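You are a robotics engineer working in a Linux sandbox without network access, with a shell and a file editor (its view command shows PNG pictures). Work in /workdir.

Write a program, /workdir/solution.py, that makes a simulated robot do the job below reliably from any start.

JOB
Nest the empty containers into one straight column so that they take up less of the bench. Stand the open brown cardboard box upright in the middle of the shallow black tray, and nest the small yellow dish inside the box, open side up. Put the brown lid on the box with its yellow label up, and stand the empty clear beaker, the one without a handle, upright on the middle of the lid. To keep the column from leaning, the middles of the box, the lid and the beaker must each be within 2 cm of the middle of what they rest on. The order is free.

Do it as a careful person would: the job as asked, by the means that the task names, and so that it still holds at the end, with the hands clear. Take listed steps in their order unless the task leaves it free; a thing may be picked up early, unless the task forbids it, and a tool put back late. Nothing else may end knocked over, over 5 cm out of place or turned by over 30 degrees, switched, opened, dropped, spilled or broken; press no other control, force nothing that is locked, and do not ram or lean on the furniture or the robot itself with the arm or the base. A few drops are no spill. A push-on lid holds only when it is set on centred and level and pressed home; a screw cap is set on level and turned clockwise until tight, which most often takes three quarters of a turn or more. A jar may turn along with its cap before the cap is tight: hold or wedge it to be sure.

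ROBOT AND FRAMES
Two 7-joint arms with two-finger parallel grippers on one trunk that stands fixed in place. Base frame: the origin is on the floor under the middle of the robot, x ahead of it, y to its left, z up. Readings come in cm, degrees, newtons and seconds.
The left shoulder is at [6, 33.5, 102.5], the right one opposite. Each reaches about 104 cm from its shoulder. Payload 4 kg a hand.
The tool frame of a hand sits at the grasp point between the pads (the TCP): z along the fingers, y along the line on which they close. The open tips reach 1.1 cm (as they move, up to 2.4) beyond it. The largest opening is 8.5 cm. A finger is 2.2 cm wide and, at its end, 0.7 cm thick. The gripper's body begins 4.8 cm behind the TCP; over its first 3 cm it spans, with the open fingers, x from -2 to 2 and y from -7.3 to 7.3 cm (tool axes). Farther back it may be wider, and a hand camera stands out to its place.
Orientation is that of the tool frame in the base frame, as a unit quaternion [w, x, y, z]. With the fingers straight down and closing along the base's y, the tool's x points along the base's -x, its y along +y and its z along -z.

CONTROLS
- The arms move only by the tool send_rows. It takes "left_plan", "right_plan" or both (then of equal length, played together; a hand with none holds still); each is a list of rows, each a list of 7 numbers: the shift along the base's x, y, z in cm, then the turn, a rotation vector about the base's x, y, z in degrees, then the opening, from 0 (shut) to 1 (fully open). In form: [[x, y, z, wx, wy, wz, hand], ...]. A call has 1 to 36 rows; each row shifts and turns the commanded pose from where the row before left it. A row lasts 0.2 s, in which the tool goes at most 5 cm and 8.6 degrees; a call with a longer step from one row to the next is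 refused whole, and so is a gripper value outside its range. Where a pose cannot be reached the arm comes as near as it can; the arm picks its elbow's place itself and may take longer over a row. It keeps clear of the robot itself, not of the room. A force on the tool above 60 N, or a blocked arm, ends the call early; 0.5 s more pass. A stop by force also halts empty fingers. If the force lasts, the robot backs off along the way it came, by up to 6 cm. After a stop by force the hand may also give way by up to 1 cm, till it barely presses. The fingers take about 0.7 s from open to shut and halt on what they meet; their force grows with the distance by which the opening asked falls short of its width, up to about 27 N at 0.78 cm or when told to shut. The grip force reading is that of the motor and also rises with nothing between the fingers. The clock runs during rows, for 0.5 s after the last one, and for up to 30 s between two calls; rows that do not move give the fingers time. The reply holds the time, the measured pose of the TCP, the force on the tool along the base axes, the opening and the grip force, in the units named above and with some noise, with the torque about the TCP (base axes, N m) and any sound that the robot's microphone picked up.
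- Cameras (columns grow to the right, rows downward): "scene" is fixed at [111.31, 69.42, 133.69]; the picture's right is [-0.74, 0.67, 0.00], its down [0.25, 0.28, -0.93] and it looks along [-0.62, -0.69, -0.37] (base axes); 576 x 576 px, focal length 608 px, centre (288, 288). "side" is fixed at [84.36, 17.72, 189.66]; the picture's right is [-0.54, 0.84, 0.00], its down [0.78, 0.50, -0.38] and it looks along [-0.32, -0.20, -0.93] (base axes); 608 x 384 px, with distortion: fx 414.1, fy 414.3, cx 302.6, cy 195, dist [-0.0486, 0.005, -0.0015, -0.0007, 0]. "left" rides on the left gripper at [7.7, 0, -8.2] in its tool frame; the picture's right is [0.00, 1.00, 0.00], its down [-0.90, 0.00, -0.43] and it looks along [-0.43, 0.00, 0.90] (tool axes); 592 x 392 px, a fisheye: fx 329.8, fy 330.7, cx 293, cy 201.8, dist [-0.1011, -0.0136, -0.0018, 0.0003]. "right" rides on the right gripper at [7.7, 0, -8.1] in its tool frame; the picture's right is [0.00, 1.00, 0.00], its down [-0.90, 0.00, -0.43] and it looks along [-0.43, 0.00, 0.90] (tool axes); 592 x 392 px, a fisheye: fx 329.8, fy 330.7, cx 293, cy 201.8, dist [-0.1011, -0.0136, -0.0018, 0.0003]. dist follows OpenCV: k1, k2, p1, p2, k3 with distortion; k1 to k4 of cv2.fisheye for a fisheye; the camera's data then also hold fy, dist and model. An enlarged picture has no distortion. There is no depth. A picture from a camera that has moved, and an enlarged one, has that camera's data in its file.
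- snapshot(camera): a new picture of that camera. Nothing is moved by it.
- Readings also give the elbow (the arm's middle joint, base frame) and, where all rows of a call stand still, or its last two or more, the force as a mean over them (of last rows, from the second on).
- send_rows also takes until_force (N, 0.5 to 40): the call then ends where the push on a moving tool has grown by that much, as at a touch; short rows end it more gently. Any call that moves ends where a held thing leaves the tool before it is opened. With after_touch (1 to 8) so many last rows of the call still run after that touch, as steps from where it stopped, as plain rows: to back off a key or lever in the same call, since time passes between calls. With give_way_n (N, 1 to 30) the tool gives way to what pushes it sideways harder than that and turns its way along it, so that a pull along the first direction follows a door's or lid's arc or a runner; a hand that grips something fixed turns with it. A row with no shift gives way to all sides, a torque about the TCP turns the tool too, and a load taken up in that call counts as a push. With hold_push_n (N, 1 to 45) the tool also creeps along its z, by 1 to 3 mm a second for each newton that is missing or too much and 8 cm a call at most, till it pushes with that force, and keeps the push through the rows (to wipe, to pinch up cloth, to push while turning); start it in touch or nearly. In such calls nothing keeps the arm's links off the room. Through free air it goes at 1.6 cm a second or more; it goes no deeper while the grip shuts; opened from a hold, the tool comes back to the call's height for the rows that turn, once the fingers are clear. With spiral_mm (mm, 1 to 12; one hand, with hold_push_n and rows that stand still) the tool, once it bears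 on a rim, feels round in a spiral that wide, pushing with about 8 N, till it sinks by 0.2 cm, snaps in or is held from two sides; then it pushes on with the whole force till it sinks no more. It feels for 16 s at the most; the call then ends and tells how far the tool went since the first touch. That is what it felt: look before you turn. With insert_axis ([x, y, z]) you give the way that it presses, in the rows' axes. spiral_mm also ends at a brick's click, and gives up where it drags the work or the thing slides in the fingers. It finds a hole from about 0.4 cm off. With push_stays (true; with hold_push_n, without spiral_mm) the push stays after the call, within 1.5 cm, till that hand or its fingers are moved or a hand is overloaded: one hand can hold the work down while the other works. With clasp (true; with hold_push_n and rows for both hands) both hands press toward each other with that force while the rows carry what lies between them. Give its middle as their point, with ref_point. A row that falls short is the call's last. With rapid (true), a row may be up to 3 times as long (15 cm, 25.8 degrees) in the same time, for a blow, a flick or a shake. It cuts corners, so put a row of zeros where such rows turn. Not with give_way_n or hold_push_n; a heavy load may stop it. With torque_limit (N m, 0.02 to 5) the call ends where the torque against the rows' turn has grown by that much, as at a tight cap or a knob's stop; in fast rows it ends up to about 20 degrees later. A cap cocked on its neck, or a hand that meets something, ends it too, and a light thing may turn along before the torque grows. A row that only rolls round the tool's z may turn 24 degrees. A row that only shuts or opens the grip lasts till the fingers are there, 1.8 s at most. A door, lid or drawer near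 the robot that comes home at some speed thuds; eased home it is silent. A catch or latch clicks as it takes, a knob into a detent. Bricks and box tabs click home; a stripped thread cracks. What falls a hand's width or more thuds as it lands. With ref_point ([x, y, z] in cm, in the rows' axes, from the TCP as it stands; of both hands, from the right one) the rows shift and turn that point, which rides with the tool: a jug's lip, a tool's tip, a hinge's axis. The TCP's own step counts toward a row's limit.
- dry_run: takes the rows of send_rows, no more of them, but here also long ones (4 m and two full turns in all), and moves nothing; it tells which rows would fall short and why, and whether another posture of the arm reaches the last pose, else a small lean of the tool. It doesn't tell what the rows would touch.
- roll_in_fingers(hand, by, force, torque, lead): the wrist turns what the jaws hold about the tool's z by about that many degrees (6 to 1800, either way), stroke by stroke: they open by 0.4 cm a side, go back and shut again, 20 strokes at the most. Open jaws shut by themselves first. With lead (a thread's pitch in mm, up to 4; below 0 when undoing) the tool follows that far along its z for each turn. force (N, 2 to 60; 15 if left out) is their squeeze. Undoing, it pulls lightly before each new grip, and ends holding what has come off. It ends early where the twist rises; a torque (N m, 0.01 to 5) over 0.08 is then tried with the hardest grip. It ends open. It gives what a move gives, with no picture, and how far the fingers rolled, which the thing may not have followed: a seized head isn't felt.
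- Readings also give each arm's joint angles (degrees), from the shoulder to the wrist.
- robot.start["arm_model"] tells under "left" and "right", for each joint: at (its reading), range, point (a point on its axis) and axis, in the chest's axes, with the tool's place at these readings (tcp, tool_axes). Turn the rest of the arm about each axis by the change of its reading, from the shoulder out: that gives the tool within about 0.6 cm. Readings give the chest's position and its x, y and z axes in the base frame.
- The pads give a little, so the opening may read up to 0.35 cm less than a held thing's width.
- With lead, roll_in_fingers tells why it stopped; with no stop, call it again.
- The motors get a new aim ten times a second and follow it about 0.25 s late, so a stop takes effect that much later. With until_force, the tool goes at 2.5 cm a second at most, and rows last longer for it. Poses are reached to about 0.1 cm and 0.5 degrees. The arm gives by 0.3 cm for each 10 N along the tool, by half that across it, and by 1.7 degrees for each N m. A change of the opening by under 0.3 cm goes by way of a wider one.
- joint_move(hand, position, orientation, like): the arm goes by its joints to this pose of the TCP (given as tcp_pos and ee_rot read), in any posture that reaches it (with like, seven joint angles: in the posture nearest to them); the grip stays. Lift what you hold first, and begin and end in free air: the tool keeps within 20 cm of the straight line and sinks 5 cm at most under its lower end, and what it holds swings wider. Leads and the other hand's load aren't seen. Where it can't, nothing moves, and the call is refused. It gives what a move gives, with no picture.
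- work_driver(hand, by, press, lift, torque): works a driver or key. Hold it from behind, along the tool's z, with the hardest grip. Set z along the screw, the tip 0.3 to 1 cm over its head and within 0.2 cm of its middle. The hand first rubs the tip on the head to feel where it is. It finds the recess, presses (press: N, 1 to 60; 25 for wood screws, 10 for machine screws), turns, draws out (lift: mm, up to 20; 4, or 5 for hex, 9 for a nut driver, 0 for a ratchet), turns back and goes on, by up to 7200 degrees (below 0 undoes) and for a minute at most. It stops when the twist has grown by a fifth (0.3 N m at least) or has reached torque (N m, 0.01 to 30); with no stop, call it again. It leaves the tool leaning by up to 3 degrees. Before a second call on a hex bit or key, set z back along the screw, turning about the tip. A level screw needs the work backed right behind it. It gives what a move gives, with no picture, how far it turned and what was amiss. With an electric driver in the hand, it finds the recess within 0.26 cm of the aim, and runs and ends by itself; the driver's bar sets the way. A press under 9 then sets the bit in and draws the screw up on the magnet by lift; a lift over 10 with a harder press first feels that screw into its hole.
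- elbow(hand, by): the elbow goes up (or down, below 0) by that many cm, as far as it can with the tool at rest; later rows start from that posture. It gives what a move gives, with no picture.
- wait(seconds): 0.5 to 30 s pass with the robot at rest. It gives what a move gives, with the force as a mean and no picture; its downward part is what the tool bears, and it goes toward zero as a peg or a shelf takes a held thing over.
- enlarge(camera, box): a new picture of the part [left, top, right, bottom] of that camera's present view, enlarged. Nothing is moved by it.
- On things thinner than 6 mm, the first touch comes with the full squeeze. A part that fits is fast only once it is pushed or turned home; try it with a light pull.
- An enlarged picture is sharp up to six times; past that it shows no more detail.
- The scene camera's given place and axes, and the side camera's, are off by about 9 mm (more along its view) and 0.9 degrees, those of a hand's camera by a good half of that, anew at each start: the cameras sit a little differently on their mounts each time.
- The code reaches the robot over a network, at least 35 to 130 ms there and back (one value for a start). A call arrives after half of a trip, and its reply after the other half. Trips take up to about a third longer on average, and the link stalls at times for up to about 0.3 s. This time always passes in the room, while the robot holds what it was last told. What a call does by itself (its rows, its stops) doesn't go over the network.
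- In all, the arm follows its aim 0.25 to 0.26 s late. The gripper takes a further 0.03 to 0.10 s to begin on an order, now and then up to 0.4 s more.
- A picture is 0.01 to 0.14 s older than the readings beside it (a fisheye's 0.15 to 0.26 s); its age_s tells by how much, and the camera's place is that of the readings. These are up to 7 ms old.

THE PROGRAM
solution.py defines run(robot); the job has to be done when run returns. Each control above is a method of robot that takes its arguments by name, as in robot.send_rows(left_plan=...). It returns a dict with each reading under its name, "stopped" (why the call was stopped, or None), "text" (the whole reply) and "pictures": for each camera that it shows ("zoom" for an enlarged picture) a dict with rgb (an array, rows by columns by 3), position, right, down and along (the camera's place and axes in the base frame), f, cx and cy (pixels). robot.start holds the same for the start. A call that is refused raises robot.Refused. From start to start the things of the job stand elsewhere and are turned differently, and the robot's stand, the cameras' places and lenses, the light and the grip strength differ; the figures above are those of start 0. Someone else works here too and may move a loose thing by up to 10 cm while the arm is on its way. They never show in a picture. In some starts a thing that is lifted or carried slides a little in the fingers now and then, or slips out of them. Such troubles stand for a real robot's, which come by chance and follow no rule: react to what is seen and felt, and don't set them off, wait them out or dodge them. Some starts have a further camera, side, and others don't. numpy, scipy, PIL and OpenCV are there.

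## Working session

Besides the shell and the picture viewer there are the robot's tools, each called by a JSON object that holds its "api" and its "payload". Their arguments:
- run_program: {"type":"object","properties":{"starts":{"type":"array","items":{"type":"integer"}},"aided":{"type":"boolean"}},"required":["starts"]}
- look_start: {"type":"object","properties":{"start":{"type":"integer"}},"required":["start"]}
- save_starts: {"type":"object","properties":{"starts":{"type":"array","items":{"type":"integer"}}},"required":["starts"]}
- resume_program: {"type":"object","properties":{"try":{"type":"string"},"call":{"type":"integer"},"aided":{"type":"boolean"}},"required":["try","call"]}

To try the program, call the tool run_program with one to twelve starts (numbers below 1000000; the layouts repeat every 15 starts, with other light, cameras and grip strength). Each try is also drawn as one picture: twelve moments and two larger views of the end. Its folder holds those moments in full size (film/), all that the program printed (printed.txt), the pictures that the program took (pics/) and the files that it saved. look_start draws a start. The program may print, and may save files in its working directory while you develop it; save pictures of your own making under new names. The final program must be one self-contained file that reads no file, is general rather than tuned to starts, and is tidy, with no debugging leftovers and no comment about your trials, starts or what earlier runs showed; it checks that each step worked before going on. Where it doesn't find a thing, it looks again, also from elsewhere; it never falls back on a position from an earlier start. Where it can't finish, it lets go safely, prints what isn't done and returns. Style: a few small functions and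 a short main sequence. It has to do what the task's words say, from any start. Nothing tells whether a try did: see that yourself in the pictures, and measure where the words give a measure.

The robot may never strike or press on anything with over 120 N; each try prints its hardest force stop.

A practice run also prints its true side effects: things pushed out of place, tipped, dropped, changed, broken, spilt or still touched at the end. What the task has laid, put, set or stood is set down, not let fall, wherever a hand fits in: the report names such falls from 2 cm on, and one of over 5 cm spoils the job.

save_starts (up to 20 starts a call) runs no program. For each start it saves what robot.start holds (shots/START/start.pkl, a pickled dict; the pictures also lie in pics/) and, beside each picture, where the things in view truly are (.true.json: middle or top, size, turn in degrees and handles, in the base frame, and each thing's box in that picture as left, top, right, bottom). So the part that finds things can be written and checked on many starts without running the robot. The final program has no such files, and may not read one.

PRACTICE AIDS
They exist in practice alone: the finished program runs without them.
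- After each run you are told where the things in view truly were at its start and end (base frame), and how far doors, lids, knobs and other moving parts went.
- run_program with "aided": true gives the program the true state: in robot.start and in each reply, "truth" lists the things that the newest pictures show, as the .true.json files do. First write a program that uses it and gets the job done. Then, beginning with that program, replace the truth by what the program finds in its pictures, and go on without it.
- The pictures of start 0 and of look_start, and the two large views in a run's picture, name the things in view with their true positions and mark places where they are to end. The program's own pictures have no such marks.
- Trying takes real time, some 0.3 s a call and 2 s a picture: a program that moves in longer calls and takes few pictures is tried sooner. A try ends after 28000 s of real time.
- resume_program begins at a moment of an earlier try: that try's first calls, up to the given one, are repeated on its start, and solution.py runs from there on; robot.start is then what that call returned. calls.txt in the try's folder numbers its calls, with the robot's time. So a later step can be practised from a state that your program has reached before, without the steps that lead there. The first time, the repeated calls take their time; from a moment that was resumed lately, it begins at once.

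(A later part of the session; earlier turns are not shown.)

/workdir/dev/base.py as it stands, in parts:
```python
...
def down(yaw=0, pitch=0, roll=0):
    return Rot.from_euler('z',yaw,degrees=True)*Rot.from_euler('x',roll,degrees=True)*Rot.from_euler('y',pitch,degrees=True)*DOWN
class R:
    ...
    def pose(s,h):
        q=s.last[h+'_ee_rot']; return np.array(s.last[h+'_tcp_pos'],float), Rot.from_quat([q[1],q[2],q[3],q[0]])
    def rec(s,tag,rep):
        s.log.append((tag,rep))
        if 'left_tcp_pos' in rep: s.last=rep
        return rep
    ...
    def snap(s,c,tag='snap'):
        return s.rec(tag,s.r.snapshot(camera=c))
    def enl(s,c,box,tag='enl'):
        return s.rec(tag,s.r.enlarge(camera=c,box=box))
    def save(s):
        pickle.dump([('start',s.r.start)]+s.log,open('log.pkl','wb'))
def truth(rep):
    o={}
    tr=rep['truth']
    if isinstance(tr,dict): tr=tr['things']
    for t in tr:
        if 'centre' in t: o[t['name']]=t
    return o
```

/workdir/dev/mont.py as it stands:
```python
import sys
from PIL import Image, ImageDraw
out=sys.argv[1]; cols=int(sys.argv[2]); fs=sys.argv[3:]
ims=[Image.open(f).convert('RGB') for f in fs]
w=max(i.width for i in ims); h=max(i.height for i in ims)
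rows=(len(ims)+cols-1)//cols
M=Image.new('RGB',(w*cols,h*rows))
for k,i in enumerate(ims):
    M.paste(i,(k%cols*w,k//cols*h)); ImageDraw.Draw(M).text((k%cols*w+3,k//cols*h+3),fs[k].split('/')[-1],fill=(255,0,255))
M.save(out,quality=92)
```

```bash
cd /workdir; cut -c1-190 runs/003_start0/printed.txt | sed 's/ stop None \[\]//' | head -130
```

```text
go right t 2.7 [54.71, -22.5, 101.61] [0.0, 0.0, 1.0, 0.0] F [0.1, 0.5, -0.5] M [0.01, 0.0, -0.05] w 8.53 0.1
  fix right t 3.7 [54.87, -22.33, 101.53] [0.0, 0.0, 1.0, 0.0] F [0.1, 0.5, 0.5] M [0.04, -0.02, -0.02] w 8.53 0.1
  fix right t 4.7 [54.78, -22.41, 101.65] [0.0, 0.0, 1.0, 0.0] F [0.3, 0.1, 0.1] M [0.01, 0.01, 0.0] w 8.53 0.1
  fix right t 5.7 [54.88, -22.34, 101.54] [0.0, 0.0, 1.0, 0.0] F [-0.3, 0.5, 0.7] M [0.0, 0.0, -0.02] w 8.53 0.0
go right t 7.2 [54.77, -22.19, 93.67] [0.0, 0.0, 1.0, 0.0] F [0.1, -0.7, 0.1] M [0.0, 0.0, -0.02] w 8.53 0.0
  fix right t 8.2 [54.77, -22.49, 93.58] [0.0, 0.0, 1.0, 0.0] F [-0.1, 0.2, -1.0] M [0.0, -0.01, 0.02] w 8.53 0.0
  fix right t 9.2 [54.91, -22.37, 93.62] [0.0, 0.0, 1.0, 0.0] F [0.7, -0.3, -0.1] M [0.01, 0.01, -0.02] w 8.53 0.0
  fix right t 10.3 [54.76, -22.41, 93.6] [0.0, 0.0, 1.0, 0.0] F [1.0, 0.0, -0.3] M [0.0, 0.01, 0.01] w 8.53 0.0
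descend right t 12.5 [54.78, -22.52, 89.58] [0.0, 0.0, 1.0, 0.0] F [0.0, -0.3, 0.3] M [0.01, -0.03, 0.01] w 8.53 0.1
close right t 14.8 [54.79, -22.54, 89.68] [0.0, 0.0, 1.0, 0.001] F [-1.5, -0.1, 2.3] M [0.01, 0.03, 0.01] w 6.8 15.0
   TRUTH [('repair job box', [54.8, -22.5, 87.9], 0.0, 0)]
lift right t 16.1 [54.8, -22.53, 97.45] [0.0, 0.0, 1.0, 0.001] F [0.0, 0.9, 0.0] M [-0.02, -0.01, 0.0] w 6.8 15.3
   TRUTH [('repair job box', [54.8, -22.5, 95.7], 0.0, 0)]
go right t 19.1 [66.76, -0.07, 95.75] [0.001, 0.0, 1.0, -0.002] F [0.4, 0.5, -0.9] M [-0.04, 0.02, -0.01] w 6.8 15.2
  fix right t 20.1 [66.97, -0.05, 95.97] [0.001, 0.0, 1.0, 0.0] F [0.0, -0.1, -0.4] M [-0.01, -0.02, 0.0] w 6.8 15.4
  fix right t 21.2 [67.0, 0.14, 95.89] [0.001, 0.0, 1.0, 0.001] F [-0.1, 0.0, -0.6] M [-0.02, 0.03, 0.0] w 6.8 14.7
  fix right t 22.4 [67.01, 0.01, 95.88] [0.001, 0.0, 1.0, 0.0] F [-1.0, 1.2, -0.2] M [0.03, 0.01, 0.0] w 6.8 15.3
go right t 23.8 [67.37, 0.18, 92.86] [-0.004, 0.0, 1.0, 0.001] F [-0.5, -0.5, -0.1] M [0.02, 0.01, -0.01] w 6.8 15.0
  fix right t 24.8 [67.04, -0.18, 92.97] [0.002, 0.0, 1.0, 0.001] F [0.4, -0.5, -0.2] M [0.02, 0.01, 0.03] w 6.8 15.4
  fix right t 25.8 [66.95, 0.07, 92.8] [-0.002, 0.0, 1.0, -0.003] F [-0.3, -0.1, 0.4] M [0.0, 0.02, -0.01] w 6.8 15.3
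  fix right t 26.8 [66.87, -0.02, 92.97] [0.002, 0.0, 1.0, 0.0] F [-0.7, -0.5, -0.8] M [-0.04, -0.01, 0.01] w 6.8 15.0
lower right t 29.8 [67.03, 0.07, 90.08] [0.001, 0.0, 1.0, 0.001] F [0.3, 0.2, 0.5] M [0.03, -0.04, 0.01] w 6.8 15.3 stop stopped in row 12 (right hand): the force on the tool changed by as m
expected z 89.89469759213237 0], [0.0, 1.0, 0.0], [0.0, 0.0, 1.0]]
stopped in row 12 (right hand): the force on the tool changed by as much as was asked; the commanded pose now lies on the row's line, as far along as the tool got
   TRUTH [('repair job box', [67.0, 0.1, 88.3], 0.0, 0), ('repair job box', [67.0, 0.1, 88.3], 0.0, 0)]
open right t 31.5 [67.03, 0.08, 90.09] [0.001, 0.0, 1.0, 0.001] F [0.9, 0.4, 0.0] M [0.0, -0.03, 0.0] w 8.34 0.2
   TRUTH [('repair job box', [67.0, 0.1, 88.3], 0.0, 0), ('repair job box', [67.0, 0.1, 88.3], 0.0, 0)]
up right t 32.9 [66.98, -0.19, 96.66] [0.002, 0.0, 1.0, 0.003] F [-0.2, 0.4, 0.5] M [-0.05, 0.0, 0.02] w 8.34 0.1
   TRUTH [('repair job box', [67.0, 0.1, 88.3], 0.0, 0), ('repair job box', [67.0, 0.1, 88.3], 0.0, 0)]
go right t 36.6 [59.93, -34.71, 104.52] [0.001, -0.001, 1.0, 0.0] F [0.5, 0.0, -0.5] M [0.01, 0.01, 0.0] w 8.34 0.2
  fix right t 37.6 [60.04, -35.04, 105.11] [0.001, -0.001, 1.0, 0.0] F [0.5, -0.4, 1.2] M [0.04, 0.0, -0.03] w 8.34 0.0
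  fix right t 38.6 [59.95, -34.96, 105.08] [0.001, -0.001, 1.0, -0.001] F [0.5, 0.0, -0.1] M [0.02, 0.0, 0.0] w 8.34 0.0
  fix right t 39.6 [59.91, -35.05, 104.96] [-0.003, 0.003, 1.0, 0.003] F [-0.6, 0.8, 0.2] M [0.01, 0.02, -0.01] w 8.34 0.0
go left t 44.4 [53.18, 25.08, 100.76] [0.001, 0.959, -0.283, 0.001] F [0.3, -0.1, -0.9] M [0.03, -0.01, -0.02] w 8.53 0.1
  fix left t 45.5 [53.04, 25.07, 100.76] [0.001, 0.959, -0.284, 0.001] F [-0.6, -0.3, 0.6] M [0.02, -0.01, -0.02] w 8.53 0.0
  fix left t 46.5 [53.03, 24.94, 100.75] [0.001, 0.959, -0.284, 0.001] F [0.0, 0.0, -0.6] M [0.0, -0.02, 0.0] w 8.53 0.1
  fix left t 47.5 [53.12, 25.0, 100.77] [-0.001, 0.959, -0.283, -0.003] F [-0.5, -1.3, -0.2] M [0.01, 0.03, -0.01] w 8.53 0.1
go left t 49.2 [53.02, 25.08, 92.74] [-0.003, 0.958, -0.287, 0.001] F [-0.4, -0.3, 0.0] M [-0.02, 0.04, 0.01] w 8.53 0.1
  fix left t 50.2 [53.16, 24.93, 92.67] [0.001, 0.959, -0.283, -0.001] F [0.0, 0.5, 0.8] M [0.02, -0.02, 0.0] w 8.53 0.2
  fix left t 51.2 [53.15, 25.05, 92.75] [0.001, 0.959, -0.283, 0.0] F [0.2, -0.6, -0.4] M [-0.01, 0.04, -0.01] w 8.53 0.0
  fix left t 52.2 [53.08, 24.98, 92.76] [0.001, 0.959, -0.283, -0.001] F [-0.3, 0.2, -0.2] M [-0.01, -0.04, 0.03] w 8.53 0.1
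descend left t 54.4 [53.15, 25.05, 88.84] [0.001, 0.959, -0.283, -0.001] F [0.0, -1.3, -0.3] M [-0.01, 0.01, 0.0] w 8.53 0.1
close left t 56.2 [53.16, 25.03, 88.87] [-0.003, 0.959, -0.283, 0.001] F [-0.1, 1.1, 1.6] M [0.0, -0.01, -0.01] w 7.0 23.5
   TRUTH [('scrap dish', [53.1, 25.1, 87.1], 57.0, 0)]
lift left t 57.5 [52.77, 24.93, 96.67] [-0.003, 0.959, -0.283, 0.001] F [-0.2, -0.2, -0.8] M [0.0, 0.0, -0.01] w 7.0 23.7
   TRUTH [('scrap dish', [52.7, 25.0, 94.9], 57.0, 0)]
go left t 60.9 [67.3, 0.27, 95.26] [-0.002, -0.706, 0.708, 0.0] F [1.0, 0.1, 0.3] M [0.02, 0.02, -0.04] w 7.0 23.6
  fix left t 61.9 [67.09, 0.06, 95.25] [-0.002, -0.706, 0.708, 0.0] F [-0.3, 0.0, -0.8] M [0.01, 0.01, 0.05] w 7.0 23.8
  fix left t 62.9 [66.9, 0.08, 95.29] [0.003, -0.706, 0.708, 0.0] F [0.5, 0.1, 0.0] M [0.0, 0.0, -0.03] w 7.0 23.5
  fix left t 63.9 [66.96, 0.01, 95.29] [0.003, 0.709, -0.705, 0.0] F [0.8, 0.6, -0.2] M [-0.03, -0.05, -0.02] w 7.0 23.3
go left t 65.3 [66.81, 0.23, 92.24] [0.003, -0.707, 0.708, 0.001] F [0.3, -0.3, -1.2] M [0.05, 0.02, 0.06] w 7.0 23.1
  fix left t 66.3 [67.08, 0.07, 92.24] [-0.002, -0.706, 0.708, 0.001] F [-0.4, -0.1, 0.7] M [-0.02, -0.01, 0.01] w 7.0 23.4
  fix left t 67.3 [67.06, 0.06, 92.32] [-0.003, 0.71, -0.704, -0.001] F [0.9, 0.1, -0.6] M [0.0, 0.02, 0.0] w 7.0 23.1
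  fix left t 68.3 [67.0, -0.0, 92.26] [-0.002, -0.707, 0.708, 0.001] F [0.2, 0.1, -0.2] M [-0.01, 0.02, -0.03] w 7.0 23.6
lower left t 71.2 [66.96, 0.12, 89.47] [-0.002, -0.707, 0.708, -0.003] F [-0.8, 0.3, 0.0] M [0.03, 0.02, -0.01] w 7.0 23.3 stop stopped in row 11 (left hand): the force on the tool changed b
expected z 89.25809890800917 .0], [0.0, 1.0, 0.0], [0.0, 0.0, 1.0]]
stopped in row 11 (left hand): the force on the tool changed by as much as was asked; the commanded pose now lies on the row's line, as far along as the tool got
   TRUTH [('scrap dish', [67.0, 0.2, 87.7], 0.0, 0), ('repair job box', [67.0, 0.1, 88.3], 0.0, 0)]
open left t 73.1 [66.86, 0.17, 89.49] [-0.001, -0.706, 0.708, -0.002] F [-0.7, -0.6, -0.3] M [0.03, 0.03, -0.01] w 7.4 0.1
   TRUTH [('scrap dish', [66.8, 0.2, 87.7], 0.0, 0), ('repair job box', [66.9, 0.1, 88.3], 0.0, 0)]
up left t 75.0 [66.98, 0.12, 96.71] [-0.001, -0.706, 0.708, -0.004] F [0.3, -0.3, 0.4] M [-0.01, 0.01, -0.01] w 7.4 0.1
   TRUTH [('scrap dish', [66.8, 0.2, 87.7], 0.0, 0), ('repair job box', [66.9, 0.1, 88.3], 0.0, 0)]
go left t 78.1 [59.99, 24.96, 104.54] [0.0, -0.381, 0.925, 0.002] F [0.3, 0.0, 1.0] M [-0.03, 0.01, 0.01] w 7.4 0.0
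  fix left t 79.2 [59.97, 25.08, 105.17] [0.002, -0.381, 0.925, -0.002] F [0.1, 0.3, -0.1] M [0.01, 0.04, -0.01] w 7.4 0.1
  fix left t 80.2 [59.99, 25.07, 104.96] [-0.004, -0.385, 0.923, 0.0] F [-0.3, 0.9, -0.1] M [0.03, -0.02, 0.0] w 7.4 0.1
  fix left t 81.2 [59.91, 24.96, 105.12] [0.001, -0.383, 0.924, 0.001] F [0.0, -0.2, 0.4] M [-0.02, 0.03, 0.03] w 7.4 0.0
go right t 82.9 [67.06, -35.06, 100.0] [0.001, 0.003, 1.0, 0.0] F [0.1, -0.2, -0.2] M [0.01, 0.0, 0.0] w 8.34 0.2
  fix right t 83.9 [67.07, -34.93, 99.69] [0.001, -0.002, 1.0, 0.0] F [-0.2, -1.0, 0.5] M [0.0, -0.04, -0.03] w 8.34 0.1
  fix right t 84.9 [66.94, -35.0, 99.67] [0.001, -0.002, 1.0, 0.0] F [-0.1, 0.8, 0.5] M [-0.01, -0.02, 0.01] w 8.34 0.2
  fix right t 85.9 [66.96, -34.99, 99.69] [-0.002, 0.003, 1.0, -0.003] F [-0.4, -0.2, 0.9] M [-0.01, -0.01, -0.02] w 8.34 0.0
go right t 87.4 [67.07, -35.16, 91.45] [-0.002, -0.002, 1.0, 0.003] F [-0.9, -0.4, -0.2] M [-0.03, 0.01, 0.02] w 8.34 0.0
  fix right t 88.5 [66.99, -34.93, 91.79] [0.003, 0.003, 1.0, 0.0] F [0.7, 0.6, 0.5] M [0.0, 0.04, 0.0] w 8.34 0.0
  fix right t 89.5 [66.98, -34.91, 91.67] [0.002, -0.002, 1.0, 0.0] F [-0.1, 0.2, 0.0] M [0.0, -0.03, 0.02] w 8.34 0.0
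  fix right t 90.5 [66.93, -35.04, 91.82] [-0.004, -0.002, 1.0, 0.0] F [-0.3, -0.3, -0.5] M [0.04, 0.0, 0.05] w 8.34 0.1
descend right t 92.7 [67.03, -34.77, 87.76] [-0.004, -0.002, 1.0, 0.0] F [0.8, 0.0, 0.1] M [0.0, -0.02, -0.01] w 8.34 0.0
close right t 94.3 [67.03, -34.76, 87.8] [-0.004, -0.002, 1.0, 0.0] F [-0.9, -0.5, 1.3] M [0.02, -0.08, -0.05] w 7.75 24.3
   TRUTH [('job box lid', [67.0, -34.8, 86.8], 0.0, 0)]
lift right t 95.7 [67.0, -35.16, 95.52] [-0.004, -0.002, 1.0, 0.0] F [0.5, -0.9, 0.0] M [0.04, 0.01, 0.04] w 7.75 24.9
   TRUTH [('job box lid', [67.0, -35.2, 94.5], 0.0, 0)]
go right t 99.0 [66.62, 0.01, 96.68] [0.001, 0.002, 1.0, 0.0] F [-0.2, -0.3, 0.2] M [0.02, 0.0, 0.02] w 7.75 23.8
  fix right t 100.2 [66.84, 0.09, 96.35] [0.002, 0.002, 1.0, 0.001] F [-0.2, -0.2, -0.1] M [-0.02, -0.01, -0.02] w 7.75 24.3
  fix right t 102.0 [66.84, 0.09, 96.37] [0.002, -0.003, 1.0, 0.001] F [0.1, -0.3, -0.9] M [0.0, 0.02, -0.01] w 7.75 24.3
  fix right t 102.8 [66.84, 0.09, 96.36] [0.002, -0.003, 1.0, 0.001] F [-0.1, 0.2, 1.1] M [0.01, 0.02, 0.01] w 7.75 24.5
go right t 104.2 [66.8, 0.05, 93.58] [0.001, 0.001, 1.0, 0.0] F [0.7, -0.3, 0.0] M [0.0, 0.01, 0.01] w 7.75 23.5
  fix right t 105.2 [66.9, -0.01, 93.29] [0.001, 0.001, 1.0, 0.0] F [0.0, 0.2, 0.7] M [0.0, 0.01, 0.0] w 7.75 24.7
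  fix right t 106.2 [66.96, 0.17, 93.41] [-0.005, 0.001, 1.0, 0.0] F [-0.8, -0.6, -0.1] M [0.0, 0.0, 0.01] w 7.75 24.2
  fix right t 107.3 [66.91, 0.19, 93.49] [0.001, -0.004, 1.0, 0.001] F [0.1, 0.2, -0.3] M [-0.01, 0.02, 0.0] w 7.75 23.9
lower right t 109.3 [66.96, 0.03, 92.0] [0.0, -0.004, 1.0, 0.001] F [-0.3, 0.3, 0.2] M [0.05, 0.11, 0.01] w 7.75 24.3 stop stopped in row 7 (right hand): the force on the tool changed by as 
expected z 90.42294548962023 .0], [0.0, 1.0, 0.0], [0.0, 0.0, 1.0]]
stopped in row 7 (right hand): the force on the tool changed by as much as was asked; the commanded pose now lies on the row's line, as far along as the tool got
   TRUTH [('job box lid', [67.0, 0.0, 91.0], 0.0, 0), ('repair job box', [66.8, 0.1, 88.3], 0.0, 0)]
open right t 111.0 [66.96, 0.04, 92.01] [0.0, -0.004, 1.0, 0.001] F [-0.3, 0.3, 0.1] M [0.01, 0.0, -0.01] w 8.54 0.1
   TRUTH [('job box lid', [67.0, 0.0, 90.3], 0.0, 8), ('repair job box', [66.8, 0.1, 88.3], 0.0, 0)]
up right t 112.3 [66.89, -0.09, 96.83] [0.004, -0.003, 1.0, 0.002] F [-0.9, -0.5, 0.8] M [-0.02, 0.01, 0.01] w 8.54 0.0
   TRUTH [('job box lid', [67.0, 0.0, 90.3], 0.0, 8), ('repair job box', [66.8, 0.1, 88.3], 0.0, 0)]
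go right t 115.8 [60.26, -34.93, 104.87] [0.001, 0.002, 1.0, -0.003] F [-0.6, -0.3, 0.2] M [-0.02, 0.01, 0.02] w 8.54 0.1
  fix right t 116.8 [59.99, -35.0, 105.04] [-0.003, 0.002, 1.0, 0.0] F [0.0, 0.0, -0.9] M [0.0, -0.03, 0.05] w 8.54 0.1
  fix right t 117.8 [59.93, -35.04, 105.12] [0.001, -0.003, 1.0, 0.004] F [-0.2, 0.5, -0.3] M [-0.02, 0.0, 0.02] w 8.54 0.1
  fix right t 118.8 [60.0, -34.99, 104.91] [0.0, 0.001, 1.0, -0.003] F [-0.2, 0.0, -0.5] M [0.0, -0.02, 0.0] w 8.54 0.2
go left t 120.9 [61.88, 42.05, 105.67] [0.001, -0.594, 0.804, 0.001] F [-0.4, 1.1, 0.3] M [0.0, 0.02, -0.03] w 8.51 0.1
  fix left t 121.8 [61.88, 42.04, 105.71] [0.001, -0.594, 0.804, 0.001] F [0.2, -0.2, -0.6] M [0.02, 0.05, -0.01] w 8.51 0.0
  fix left t 122.9 [61.8, 42.19, 105.62] [0.0, -0.596, 0.803, -0.002] F [-0.4, -0.2, -0.3] M [0.0, 0.03, -0.01] w 8.51 0.1
  fix left t 123.9 [61.71, 42.1, 105.58] [-0.001, -0.596, 0.803, -0.002] F [0.5, 0.2, 0.5] M [-0.01, -0.01, -0.03] w 8.51 0.0
go left t 125.4 [61.54, 42.25, 97.39] [-0.001, -0.592, 0.806, 0.002] F [-0.5, 0.6, -0.1] M [0.0, 0.02, 0.01] w 8.51 0.0
  fix left t 126.4 [61.93, 42.09, 97.69] [0.0, -0.596, 0.803, -0.003] F [0.6, -0.3, -0.6] M [0.01, 0.0, -0.02] w 8.51 0.0
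  fix left t 127.4 [61.77, 42.06, 97.66] [0.003, -0.596, 0.803, 0.003] F [-0.1, 0.1, -0.5] M [-0.01, 0.03, 0.01] w 8.51 0.0
  fix left t 128.4 [61.86, 41.99, 97.56] [-0.002, -0.596, 0.803, 0.002] F [0.3, 0.0, -0.2] M [-0.03, 0.0, -0.03] w 8.51 0.0
descend left t 130.5 [61.85, 41.93, 93.7] [-0.001, -0.596, 0.803, 0.003] F [-0.2, 0.3, -0.1] M [-0.01, 0.0, 0.01] w 8.51 0.1
close left t 132.1 [61.84, 41.95, 93.7] [0.0, -0.592, 0.806, 0.002] F [-0.8, 0.0, 0.4] M [0.01, -0.02, 0.0] w 7.39 26.4
   TRUTH [('lab beaker', [61.9, 42.1, 90.8], -17.0, 0)]
lift left t 133.5 [61.84, 42.23, 101.74] [-0.002, -0.592, 0.806, 0.002] F [1.0, 0.5, -1.4] M [0.0, 0.01, 0.0] w 7.39 26.8
   TRUTH [('lab beaker', [61.9, 42.4, 98.8], -17.0, 0)]
go left t 136.7 [66.02, 4.82, 103.51] [0.001, -0.41, 0.912, -0.002] F [-0.4, 0.0, -1.1] M [0.0, 0.0, 0.01] w 7.39 26.9
  fix left t 137.5 [66.01, 4.67, 103.53] [0.001, -0.41, 0.912, -0.003] F [0.6, -0.2, -1.3] M [0.02, -0.03, 0.0] w 7.39 27.3
  fix left t 138.3 [66.02, 4.54, 103.52] [0.002, -0.41, 0.912, -0.003] F [-0.1, 0.3, -1.2] M [-0.01, 0.0, 0.01] w 7.39 27.1
  fix left t 139.1 [65.95, 4.46, 103.48] [0.001, -0.406, 0.914, -0.003] F [-0.1, 0.5, -1.4] M [0.0, 0.0, 0.03] w 7.39 26.7
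go left t 140.2 [66.03, 4.11, 103.24] [0.003, -0.406, 0.914, -0.004] F [-0.4, -0.1, -0.8] M [-0.02, -0.02, -0.01] w 7.39 26.9
  fix left t 141.0 [66.06, 3.81, 103.0] [0.003, -0.402, 0.916, -0.004] F [-1.0, 0.0, -1.9] M [0.0, 0.0, 0.02] w 7.39 26.8
  fix left t 141.8 [66.05, 3.47, 102.78] [0.003, -0.402, 0.916, -0.005] F [-0.3, 0.0, -1.0] M [0.0, 0.02, -0.02] w 7.39 27.0
  fix left t 142.8 [66.09, 3.18, 102.57] [0.004, -0.398, 0.917, -0.006] F [-0.2, 0.1, -1.4] M [-0.05, -0.04, 0.01] w 7.39 26.8
lower left t 146.1 [66.72, 1.59, 99.26] [0.003, -0.398, 0.917, -0.005] F [0.4, 0.1, 0.0] M [-0.08, 0.04, 0.03] w 7.39 26.4 stop stopped in row 13 (left hand): the force on the tool changed b
expected z 97.92676133654855 .0], [0.0, 1.0, 0.0], [0.0, 0.0, 1.0]]
stopped in row 13 (left hand): the force on the tool changed by as much as was asked; the commanded pose now lies on the row's line, as far along as the tool got
   TRUTH [('lab beaker', [66.9, 1.7, 96.3], -43.0, 1), ('repair job box', [66.8, 0.1, 88.3], 0.0, 0)]
open left t 147.8 [66.72, 1.59, 99.27] [0.003, -0.398, 0.917, -0.005] F [-0.4, -0.1, -1.0] M [0.02, -0.01, -0.03] w 8.52 0.0
   TRUTH [('lab beaker', [67.5, 2.1, 95.9], -53.0, 8), ('repair job box', [66.8, 0.1, 88.3], 0.0, 0)]
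up left t 148.9 [66.64, 1.59, 100.04] [0.004, -0.398, 0.917, -0.009] F [-0.1, 0.5, 0.9] M [0.01, 0.01, -0.01] w 8.52 0.0
   TRUTH [('lab beaker', [67.5, 2.1, 95.9], -53.0, 8), ('repair job box', [66.8, 0.1, 88.3], 0.0, 0)]
go left t 152.2 [60.05, 29.89, 109.97] [0.001, -0.386, 0.923, 0.002] F [0.5, 0.2, 0.2] M [0.04, 0.04, 0.0] w 8.52 0.1
  fix left t 153.2 [59.97, 29.98, 110.05] [0.001, -0.381, 0.925, 0.002] F [0.8, -0.5, 0.2] M [0.01, 0.01, -0.01] w 8.52 0.0
```

View /workdir/runs/003_start0/film.png

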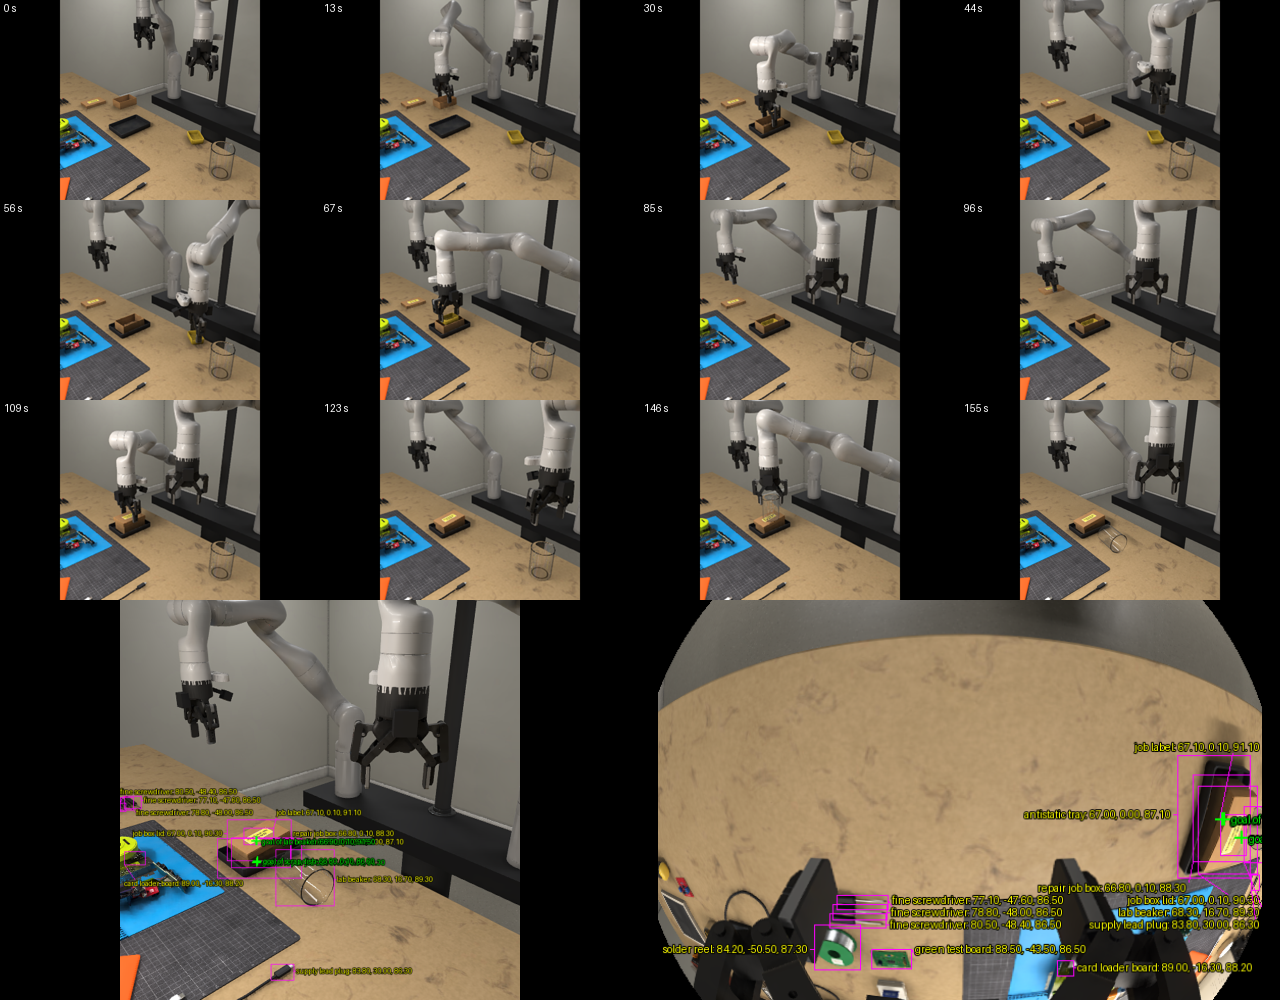

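```bash
cd /workdir; cat > dev/e3.py <<'E'
def tip(w): return 1.1+np.sqrt(5.715**2-(w/2-0.49)**2)-4.30
CMD={}
def cm(r,h,pos=None,rot=None,grip=None,ease=True,step=3.0,turn=7.0,nmin=1,extra=0,tag='cm',**kw):
    p,q=CMD[h]
    pos=p if pos is None else np.array(pos,float); rot=q if rot is None else rot
    d=pos-p; w=(rot*q.inv()).as_rotvec(degrees=True)
    if grip is not None: r.grip[h]=grip
    k=1.6 if ease else 1
    n=int(max(nmin,np.ceil(k*np.linalg.norm(d)/step),np.ceil(k*np.linalg.norm(w)/turn)))
    if n>32: ease=False; n=32
    s=np.linspace(0,1,n+1)
    if ease: s=0.5-0.5*np.cos(np.pi*s)
    rows=[[*map(float,d*f),*map(float,w*f),r.grip[h]] for f in np.diff(s)]+[[0,0,0,0,0,0,r.grip[h]]]*extra
    rep=r.rec(tag,r.r.send_rows(**{h+'_plan':rows},**kw))
    CMD[h]=(pos,rot)
    a,b=r.pose(h)
    print(tag,h,n,'err',np.round(a-pos,2),np.round((b*rot.inv()).as_rotvec(degrees=True),2),'w',rep[h+'_width'],rep[h+'_gripper_force'],rep[h+'_force'],rep[h+'_joint angles'],rep['stopped'] or '')
    if rep['stopped']: CMD[h]=(a,b)
def run(robot):
    r=R(robot)
    T=truth(robot.start)
    for h in r.grip: CMD[h]=r.pose(h)
    try:
        lid=np.array(T['job box lid']['centre']); box=np.array(T['repair job box']['centre'])
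        h='right'
        cm(r,h,[55,-22,104],down(-90))
        Q=Rot.from_euler('y',-20,degrees=True)*down(180)
        cm(r,h,[60,-22,104],Q)
        for k in range(2): cm(r,h,extra=2,tag='still')
        for k in range(4): cm(r,h,CMD[h][0]+[0,0,-1],nmin=4,tag='dz')
        for k in range(4): cm(r,h,CMD[h][0]+[0.1,0,0],nmin=2,tag='dx')
        for k in range(4): cm(r,h,CMD[h][0]+[-0.1,0,0],nmin=2,tag='-dx')
        for k in range(4): cm(r,h,CMD[h][0]+[0,0.1,0],nmin=2,tag='dy')
        for k in range(4): cm(r,h,CMD[h][0]+[0,-0.1,0],nmin=2,tag='-dy')
        for k in range(2):
            cm(r,h,CMD[h][0]+[0,0,4],nmin=8,tag='up slow'); cm(r,h,CMD[h][0]+[0,0,-4],nmin=8,tag='down slow')
        for k in range(2):
            cm(r,h,CMD[h][0]+[0,0,4],nmin=20,tag='up vslow'); cm(r,h,CMD[h][0]+[0,0,-4],nmin=20,tag='down vslow')
        # finger thickness in the box
        cm(r,h,[box[0],box[1],98],down(-90),grip=6/8.5)
        for depth in (0.8,1.5,2.2,3.0):
            cm(r,h,[box[0],box[1],89.8-depth+tip(7.5)],grip=6/8.5,extra=3,nmin=4)
            cm(r,h,grip=1.0,extra=6,tag=f'spread {depth}')
            cm(r,h,grip=6/8.5,extra=4)
        cm(r,h,[box[0],box[1],100],grip=6/8.5)
        cm(r,h,[lid[0],lid[1],97],Q,grip=1)
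        r.snap(h)
        cm(r,h,[lid[0]-0.5,lid[1],87.95],nmin=8)
        r.snap(h)
        cm(r,h,grip=6.5/8.5,extra=3)
        cm(r,h,[lid[0],lid[1],100])
        r.snap(h)
        cm(r,h,[60,-15,110],Rot.from_euler('y',-20,degrees=True)*Q)
        cm(r,h,[60,-10,115],Rot.from_euler('z',45,degrees=True)*Rot.from_euler('y',-80,degrees=True)*Q)
        rep=r.snap('scene')
        P=rep['pictures']['scene']; v=r.pose(h)[0]-P['position']; u=P['cx']+P['f']*v@P['right']/(v@P['along']); w=P['cy']+P['f']*v@P['down']/(v@P['along'])
        r.enl('scene',[int(u-50),int(w-50),int(u+50),int(w+50)])
    finally:
        r.save()
E
cat dev/base.py dev/e3.py > solution.py
```

```text
(no output)
```

{"api": "run_program", "payload": {"starts": [0], "aided": true}}

```text
start 0: the program ran to its end; ended at 115 s after 57 calls; force stops 0; side effects: job label tipped; job box lid is still touched; picture: runs/004_start0/film.png
truly, at the start (base frame, cm): repair job box middle [54.8, -22.4, 87.9], turned 0.0 degrees; antistatic tray top [67.0, 0.0, 86.3], turned 0.0 degrees; scrap dish middle [53.1, 25.0, 87.1], turned 57.0 degrees; repair job box top [54.8, -22.4, 86.2], turned 0.0 degrees; job box lid middle [67.0, -35.0, 86.8], turned 0.0 degrees; lab beaker middle [61.8, 42.1, 90.7], turned -17.0 degrees; antistatic tray middle [67.0, 0.0, 87.1], turned 0.0 degrees; job label middle [67.0, -35.0, 87.6], turned 0.0 degrees
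truly, at the end (base frame, cm): repair job box middle [54.8, -22.4, 87.9], turned 0.0 degrees; antistatic tray top [67.0, 0.0, 86.3], turned 0.0 degrees; scrap dish middle [53.1, 25.0, 87.1], turned 57.0 degrees; repair job box top [54.8, -22.4, 86.2], turned 0.0 degrees; job box lid middle [61.0, -9.2, 115.3], turned 44.0 degrees; lab beaker middle [61.8, 42.1, 90.7], turned -17.0 degrees; job label middle [60.4, -9.8, 115.4], turned 44.0 degrees; antistatic tray middle [67.0, 0.0, 87.1], turned 0.0 degrees; four-port controller board middle [87.6, -2.4, 88.2], turned -90.0 degrees; disc hub middle [92.0, -15.3, 91.9], turned to -0.0 degrees (shut 0.0, open 360.0); card loader board middle [89.0, -16.3, 88.2], turned -88.0 degrees; printed drive tray middle [93.0, -15.5, 89.7], turned -90.0 degrees; fan push switch middle [93.0, 0.9, 90.3], slid to -0.0 (shut 0.0, open 0.3); perforated steel shield middle [92.3, -14.0, 87.1], turned -90.0 degrees; silicone soldering mat middle [91.4, -9.7, 86.4], turned -89.0 degrees; printed fan bracket middle [95.0, -0.1, 89.0], turned -94.0 degrees
truly, parts that move: disc hub turns from 0 (shut) to 360 (open) degrees: -0 at the start, -0 to -0 on the way, -0 at the end; reset lever turns from 0 (shut) to 22 (open) degrees: -0 at the start, -0 to -0 on the way, -0 at the end; lens sled slides from 0 (shut) to 11 (open) mm: 0 at the start, 0 to 0 on the way, 0 at the end; fan push switch slides from 0 (shut) to 3 (open) mm: -0 at the start, -0 to -0 on the way, -0 at the end
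0, -37.9, 79.5, 21.2, 73.6, 60.6] 
cm right 5 err [ 0.05  0.01 -0.06] [-0.16 -0.16 -0.16] w 6.0 0.0 [-0.5, 0.0, -0.9] [-8.9, 38.3, -35.5, 87.0, 24.2, 62.4, 57.7] 
spread 0.8 right 1 err [ 0.06  0.01 -0.06] [-0.16 -0.16 -0.16] w 8.5 0.0 [-0.4, 0.3, 0.1] [-8.9, 38.3, -35.5, 87.0, 24.2, 62.4, 57.7] 
cm right 1 err [ 0.06  0.01 -0.06] [-0.16 -0.16 -0.16] w 5.98 0.1 [0.1, -0.8, -0.6] [-8.9, 38.3, -35.5, 87.0, 24.2, 62.4, 57.7] 
cm right 4 err [ 0.04  0.15 -0.  ] [-0.16 -0.16 -0.16] w 5.98 0.1 [0.5, 0.2, 0.1] [-8.6, 38.8, -35.2, 87.5, 24.5, 61.5, 57.3] 
spread 1.5 right 1 err [ 0.04  0.15 -0.  ] [-0.16 -0.16 -0.16] w 8.55 0.0 [0.6, -0.6, 0.0] [-8.6, 38.8, -35.2, 87.5, 24.5, 61.5, 57.3] 
cm right 1 err [ 0.04  0.15 -0.  ] [-0.16 -0.16 -0.16] w 6.06 0.1 [0.8, 0.0, 0.1] [-8.6, 38.8, -35.2, 87.5, 24.5, 61.5, 57.3] 
cm right 4 err [-0.07  0.05  0.13] [-0.16 -0.16 -0.16] w 6.06 0.1 [0.0, -1.3, -0.3] [-8.6, 39.0, -35.0, 88.3, 24.8, 60.5, 57.1] 
spread 2.2 right 1 err [-0.07  0.05  0.12] [-0.16 -0.16 -0.16] w 8.56 0.0 [-0.2, 1.1, 1.0] [-8.6, 39.0, -35.0, 88.3, 24.8, 60.5, 57.1] 
cm right 1 err [-0.07  0.05  0.12] [-0.16 -0.16 -0.16] w 6.04 0.0 [0.2, -0.7, 0.3] [-8.6, 39.0, -35.0, 88.3, 24.8, 60.5, 57.1] 
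cm right 4 err [ 0.02 -0.01  0.05] [-0.16 -0.16 -0.16] w 6.04 0.1 [-0.5, 0.4, 0.1] [-8.5, 39.7, -34.6, 88.8, 25.2, 59.4, 56.8] 
spread 3.0 right 1 err [0.02 0.   0.05] [-0.16 -0.16 -0.16] w 8.32 0.1 [0.3, 0.0, 0.3] [-8.5, 39.7, -34.6, 88.8, 25.2, 59.4, 56.8] 
cm right 1 err [0.02 0.   0.05] [-0.16 -0.16 -0.16] w 6.0 0.1 [0.3, 1.3, 0.6] [-8.5, 39.7, -34.6, 88.8, 25.2, 59.4, 56.8] 
cm right 7 err [ 0.11 -0.05  0.13] [-0.08 -0.24 -0.16] w 6.0 0.1 [0.3, 0.0, 0.0] [-10.2, 33.2, -39.0, 76.9, 20.9, 76.9, 61.0] 
cm right 21 err [ 0.05  0.07 -0.02] [-0.13  0.3   0.09] w 8.48 0.1 [-0.1, -0.9, -1.1] [-10.6, 32.0, -13.7, 81.7, 9.8, 47.5, -5.1] 
cm right 8 err [ 0.05 -0.06  0.06] [-0.13  0.3   0.09] w 8.48 0.2 [0.3, -0.3, -1.1] [-9.5, 37.5, -11.3, 90.3, 11.6, 33.4, -7.0] 
cm right 1 err [ 0.04 -0.05  0.04] [ 0.23 -0.15  0.04] w 7.72 26.6 [-0.4, -0.1, 0.8] [-9.9, 37.4, -11.6, 90.8, 11.4, 32.7, -6.7] 
cm right 7 err [ 0.01 -0.01  0.08] [ 0.23 -0.15  0.04] w 7.72 26.7 [0.1, -0.4, 0.0] [-11.9, 30.4, -15.3, 78.8, 9.4, 51.8, -4.6] 
cm right 13 err [-0.02 -0.03  0.07] [-0.07  0.01 -0.15] w 7.72 26.7 [-0.1, 0.4, -0.7] [20.5, 12.3, -8.9, 96.0, 32.0, 39.9, -47.7] 
cm right 17 err [ 0.12 -0.08 -0.02] [0.1  0.11 0.17] w 7.72 26.4 [-0.3, 0.4, -0.4] [12.3, 30.4, 13.5, 128.7, 41.8, -88.8, -19.9]
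```

```bash
cd /workdir; head -30 runs/004_start0/printed.txt | sed -E 's/ w [0-9.]+ [0-9.]+ \[[^]]*\]//' | cut -c1-140; ls runs/004_start0/pics/*.png; P=runs/004_start0/pics; python3 dev/mont.py pics/a.jpg 3 $(ls $P/*.png | tail -5)
```

```text
cm right 21 err [-0.01  0.01  0.05] [0.08 0.08 0.16] [-7.9, 31.6, -36.5, 70.9, 18.2, 83.2, 63.5] 
cm right 21 err [0.02 0.11 0.1 ] [ 0.02  0.08 -0.11] [4.5, 21.3, -14.0, 85.2, 13.1, 55.5, -22.6] 
still right 1 err [0.01 0.1  0.08] [ 0.02  0.08 -0.11] [4.5, 21.3, -14.0, 85.2, 13.1, 55.5, -22.6] 
still right 1 err [0.01 0.1  0.09] [ 0.02  0.08 -0.11] [4.5, 21.3, -14.0, 85.2, 13.1, 55.5, -22.6] 
dz right 4 err [0.03 0.09 0.1 ] [-0.09  0.08 -0.13] [4.6, 21.7, -13.9, 86.5, 13.4, 53.9, -22.9] 
dz right 4 err [0.09 0.02 0.05] [-0.09  0.08 -0.13] [4.6, 22.2, -13.6, 87.7, 13.6, 52.2, -23.2] 
dz right 4 err [0.02 0.07 0.04] [ 0.02  0.08 -0.11] [4.9, 22.5, -13.4, 89.2, 13.9, 50.4, -23.7] 
dz right 4 err [ 0.04 -0.03  0.03] [-0.09  0.08 -0.13] [3.6, 23.3, -15.1, 90.3, 15.4, 48.9, -24.9] 
dx right 2 err [0.06 0.06 0.07] [-0.09  0.08 -0.13] [3.7, 23.4, -15.1, 90.0, 15.4, 49.1, -24.9] 
dx right 2 err [0.1  0.08 0.06] [ 0.02  0.19 -0.11] [3.7, 23.6, -15.0, 89.7, 15.4, 49.2, -24.9] 
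dx right 2 err [0.06 0.   0.06] [ 0.02  0.08 -0.11] [3.6, 23.7, -15.0, 89.6, 15.4, 49.2, -24.8] 
dx right 2 err [-0.05  0.    0.06] [ 0.02  0.08 -0.11] [3.6, 23.7, -15.0, 89.6, 15.4, 49.2, -24.8] 
-dx right 2 err [-0.   -0.08  0.05] [ 0.02  0.08 -0.11] [3.5, 23.5, -15.0, 89.8, 15.3, 49.1, -24.7] 
-dx right 2 err [0.02 0.05 0.05] [ 0.02  0.08 -0.11] [3.7, 23.5, -15.0, 89.9, 15.4, 49.1, -24.9] 
-dx right 2 err [ 0.02 -0.06  0.  ] [ 0.02  0.08 -0.11] [3.6, 23.3, -15.0, 90.2, 15.3, 48.9, -24.8] 
-dx right 2 err [0.04 0.03 0.  ] [-0.09  0.08 -0.13] [3.7, 23.3, -15.0, 90.3, 15.4, 48.9, -24.9] 
dy right 2 err [ 0.12 -0.01  0.02] [-0.09  0.08 -0.13] [3.8, 23.4, -15.0, 90.1, 15.4, 49.0, -25.0] 
dy right 2 err [0.1  0.04 0.04] [-0.09  0.08 -0.13] [4.0, 23.4, -15.0, 90.0, 15.5, 49.0, -25.2] 
dy right 2 err [0.09 0.08 0.02] [-0.09  0.08 -0.13] [4.2, 23.4, -15.0, 90.0, 15.5, 49.1, -25.4] 
dy right 2 err [ 0.09 -0.02  0.01] [ 0.02  0.08 -0.11] [4.2, 23.5, -15.0, 90.0, 15.5, 49.1, -25.4] 
-dy right 2 err [ 0.02  0.02 -0.1 ] [-0.09  0.19 -0.13] [4.1, 23.4, -14.9, 90.2, 15.5, 48.9, -25.4] 
-dy right 2 err [ 0.07 -0.06 -0.04] [ 0.02  0.08 -0.11] [3.9, 23.4, -15.0, 90.2, 15.4, 48.9, -25.1] 
-dy right 2 err [ 0.01 -0.05 -0.01] [ 0.02  0.08 -0.11] [3.8, 23.2, -15.0, 90.4, 15.4, 48.8, -25.0] 
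-dy right 2 err [ 0.1  -0.02  0.  ] [ 0.02  0.08 -0.11] [3.7, 23.3, -15.0, 90.2, 15.3, 48.9, -24.9] 
up slow right 8 err [ 0.18 -0.01 -0.03] [ 0.02  0.08 -0.11] [3.3, 21.6, -15.5, 85.1, 13.9, 55.5, -23.0] 
down slow right 8 err [ 0.05  0.07 -0.04] [-0.09  0.08 -0.13] [4.0, 23.3, -14.6, 90.3, 15.2, 48.8, -24.8] 
up slow right 8 err [ 0.09 -0.04  0.08] [ 0.02  0.08 -0.11] [3.6, 21.4, -15.2, 85.2, 13.6, 55.5, -22.8] 
down slow right 8 err [0.06 0.05 0.06] [-0.09  0.19 -0.13] [4.2, 23.2, -14.3, 90.2, 14.9, 48.9, -24.6] 
up vslow right 20 err [ 0.05 -0.05 -0.09] [ 0.02  0.08 -0.11] [3.8, 21.4, -14.8, 85.5, 13.5, 55.3, -22.7] 
down vslow right 20 err [ 0.08 -0.02  0.02] [ 0.02  0.19 -0.11] [4.4, 23.2, -13.9, 90.2, 14.7, 48.9, -24.4] 
runs/004_start0/pics/000_left.png
runs/004_start0/pics/000_right.png
runs/004_start0/pics/000_scene.png
runs/004_start0/pics/000_side.png
runs/004_start0/pics/062_right.png
runs/004_start0/pics/064_right.png
runs/004_start0/pics/068_right.png
runs/004_start0/pics/072_scene.png
runs/004_start0/pics/073_zoom.png
```

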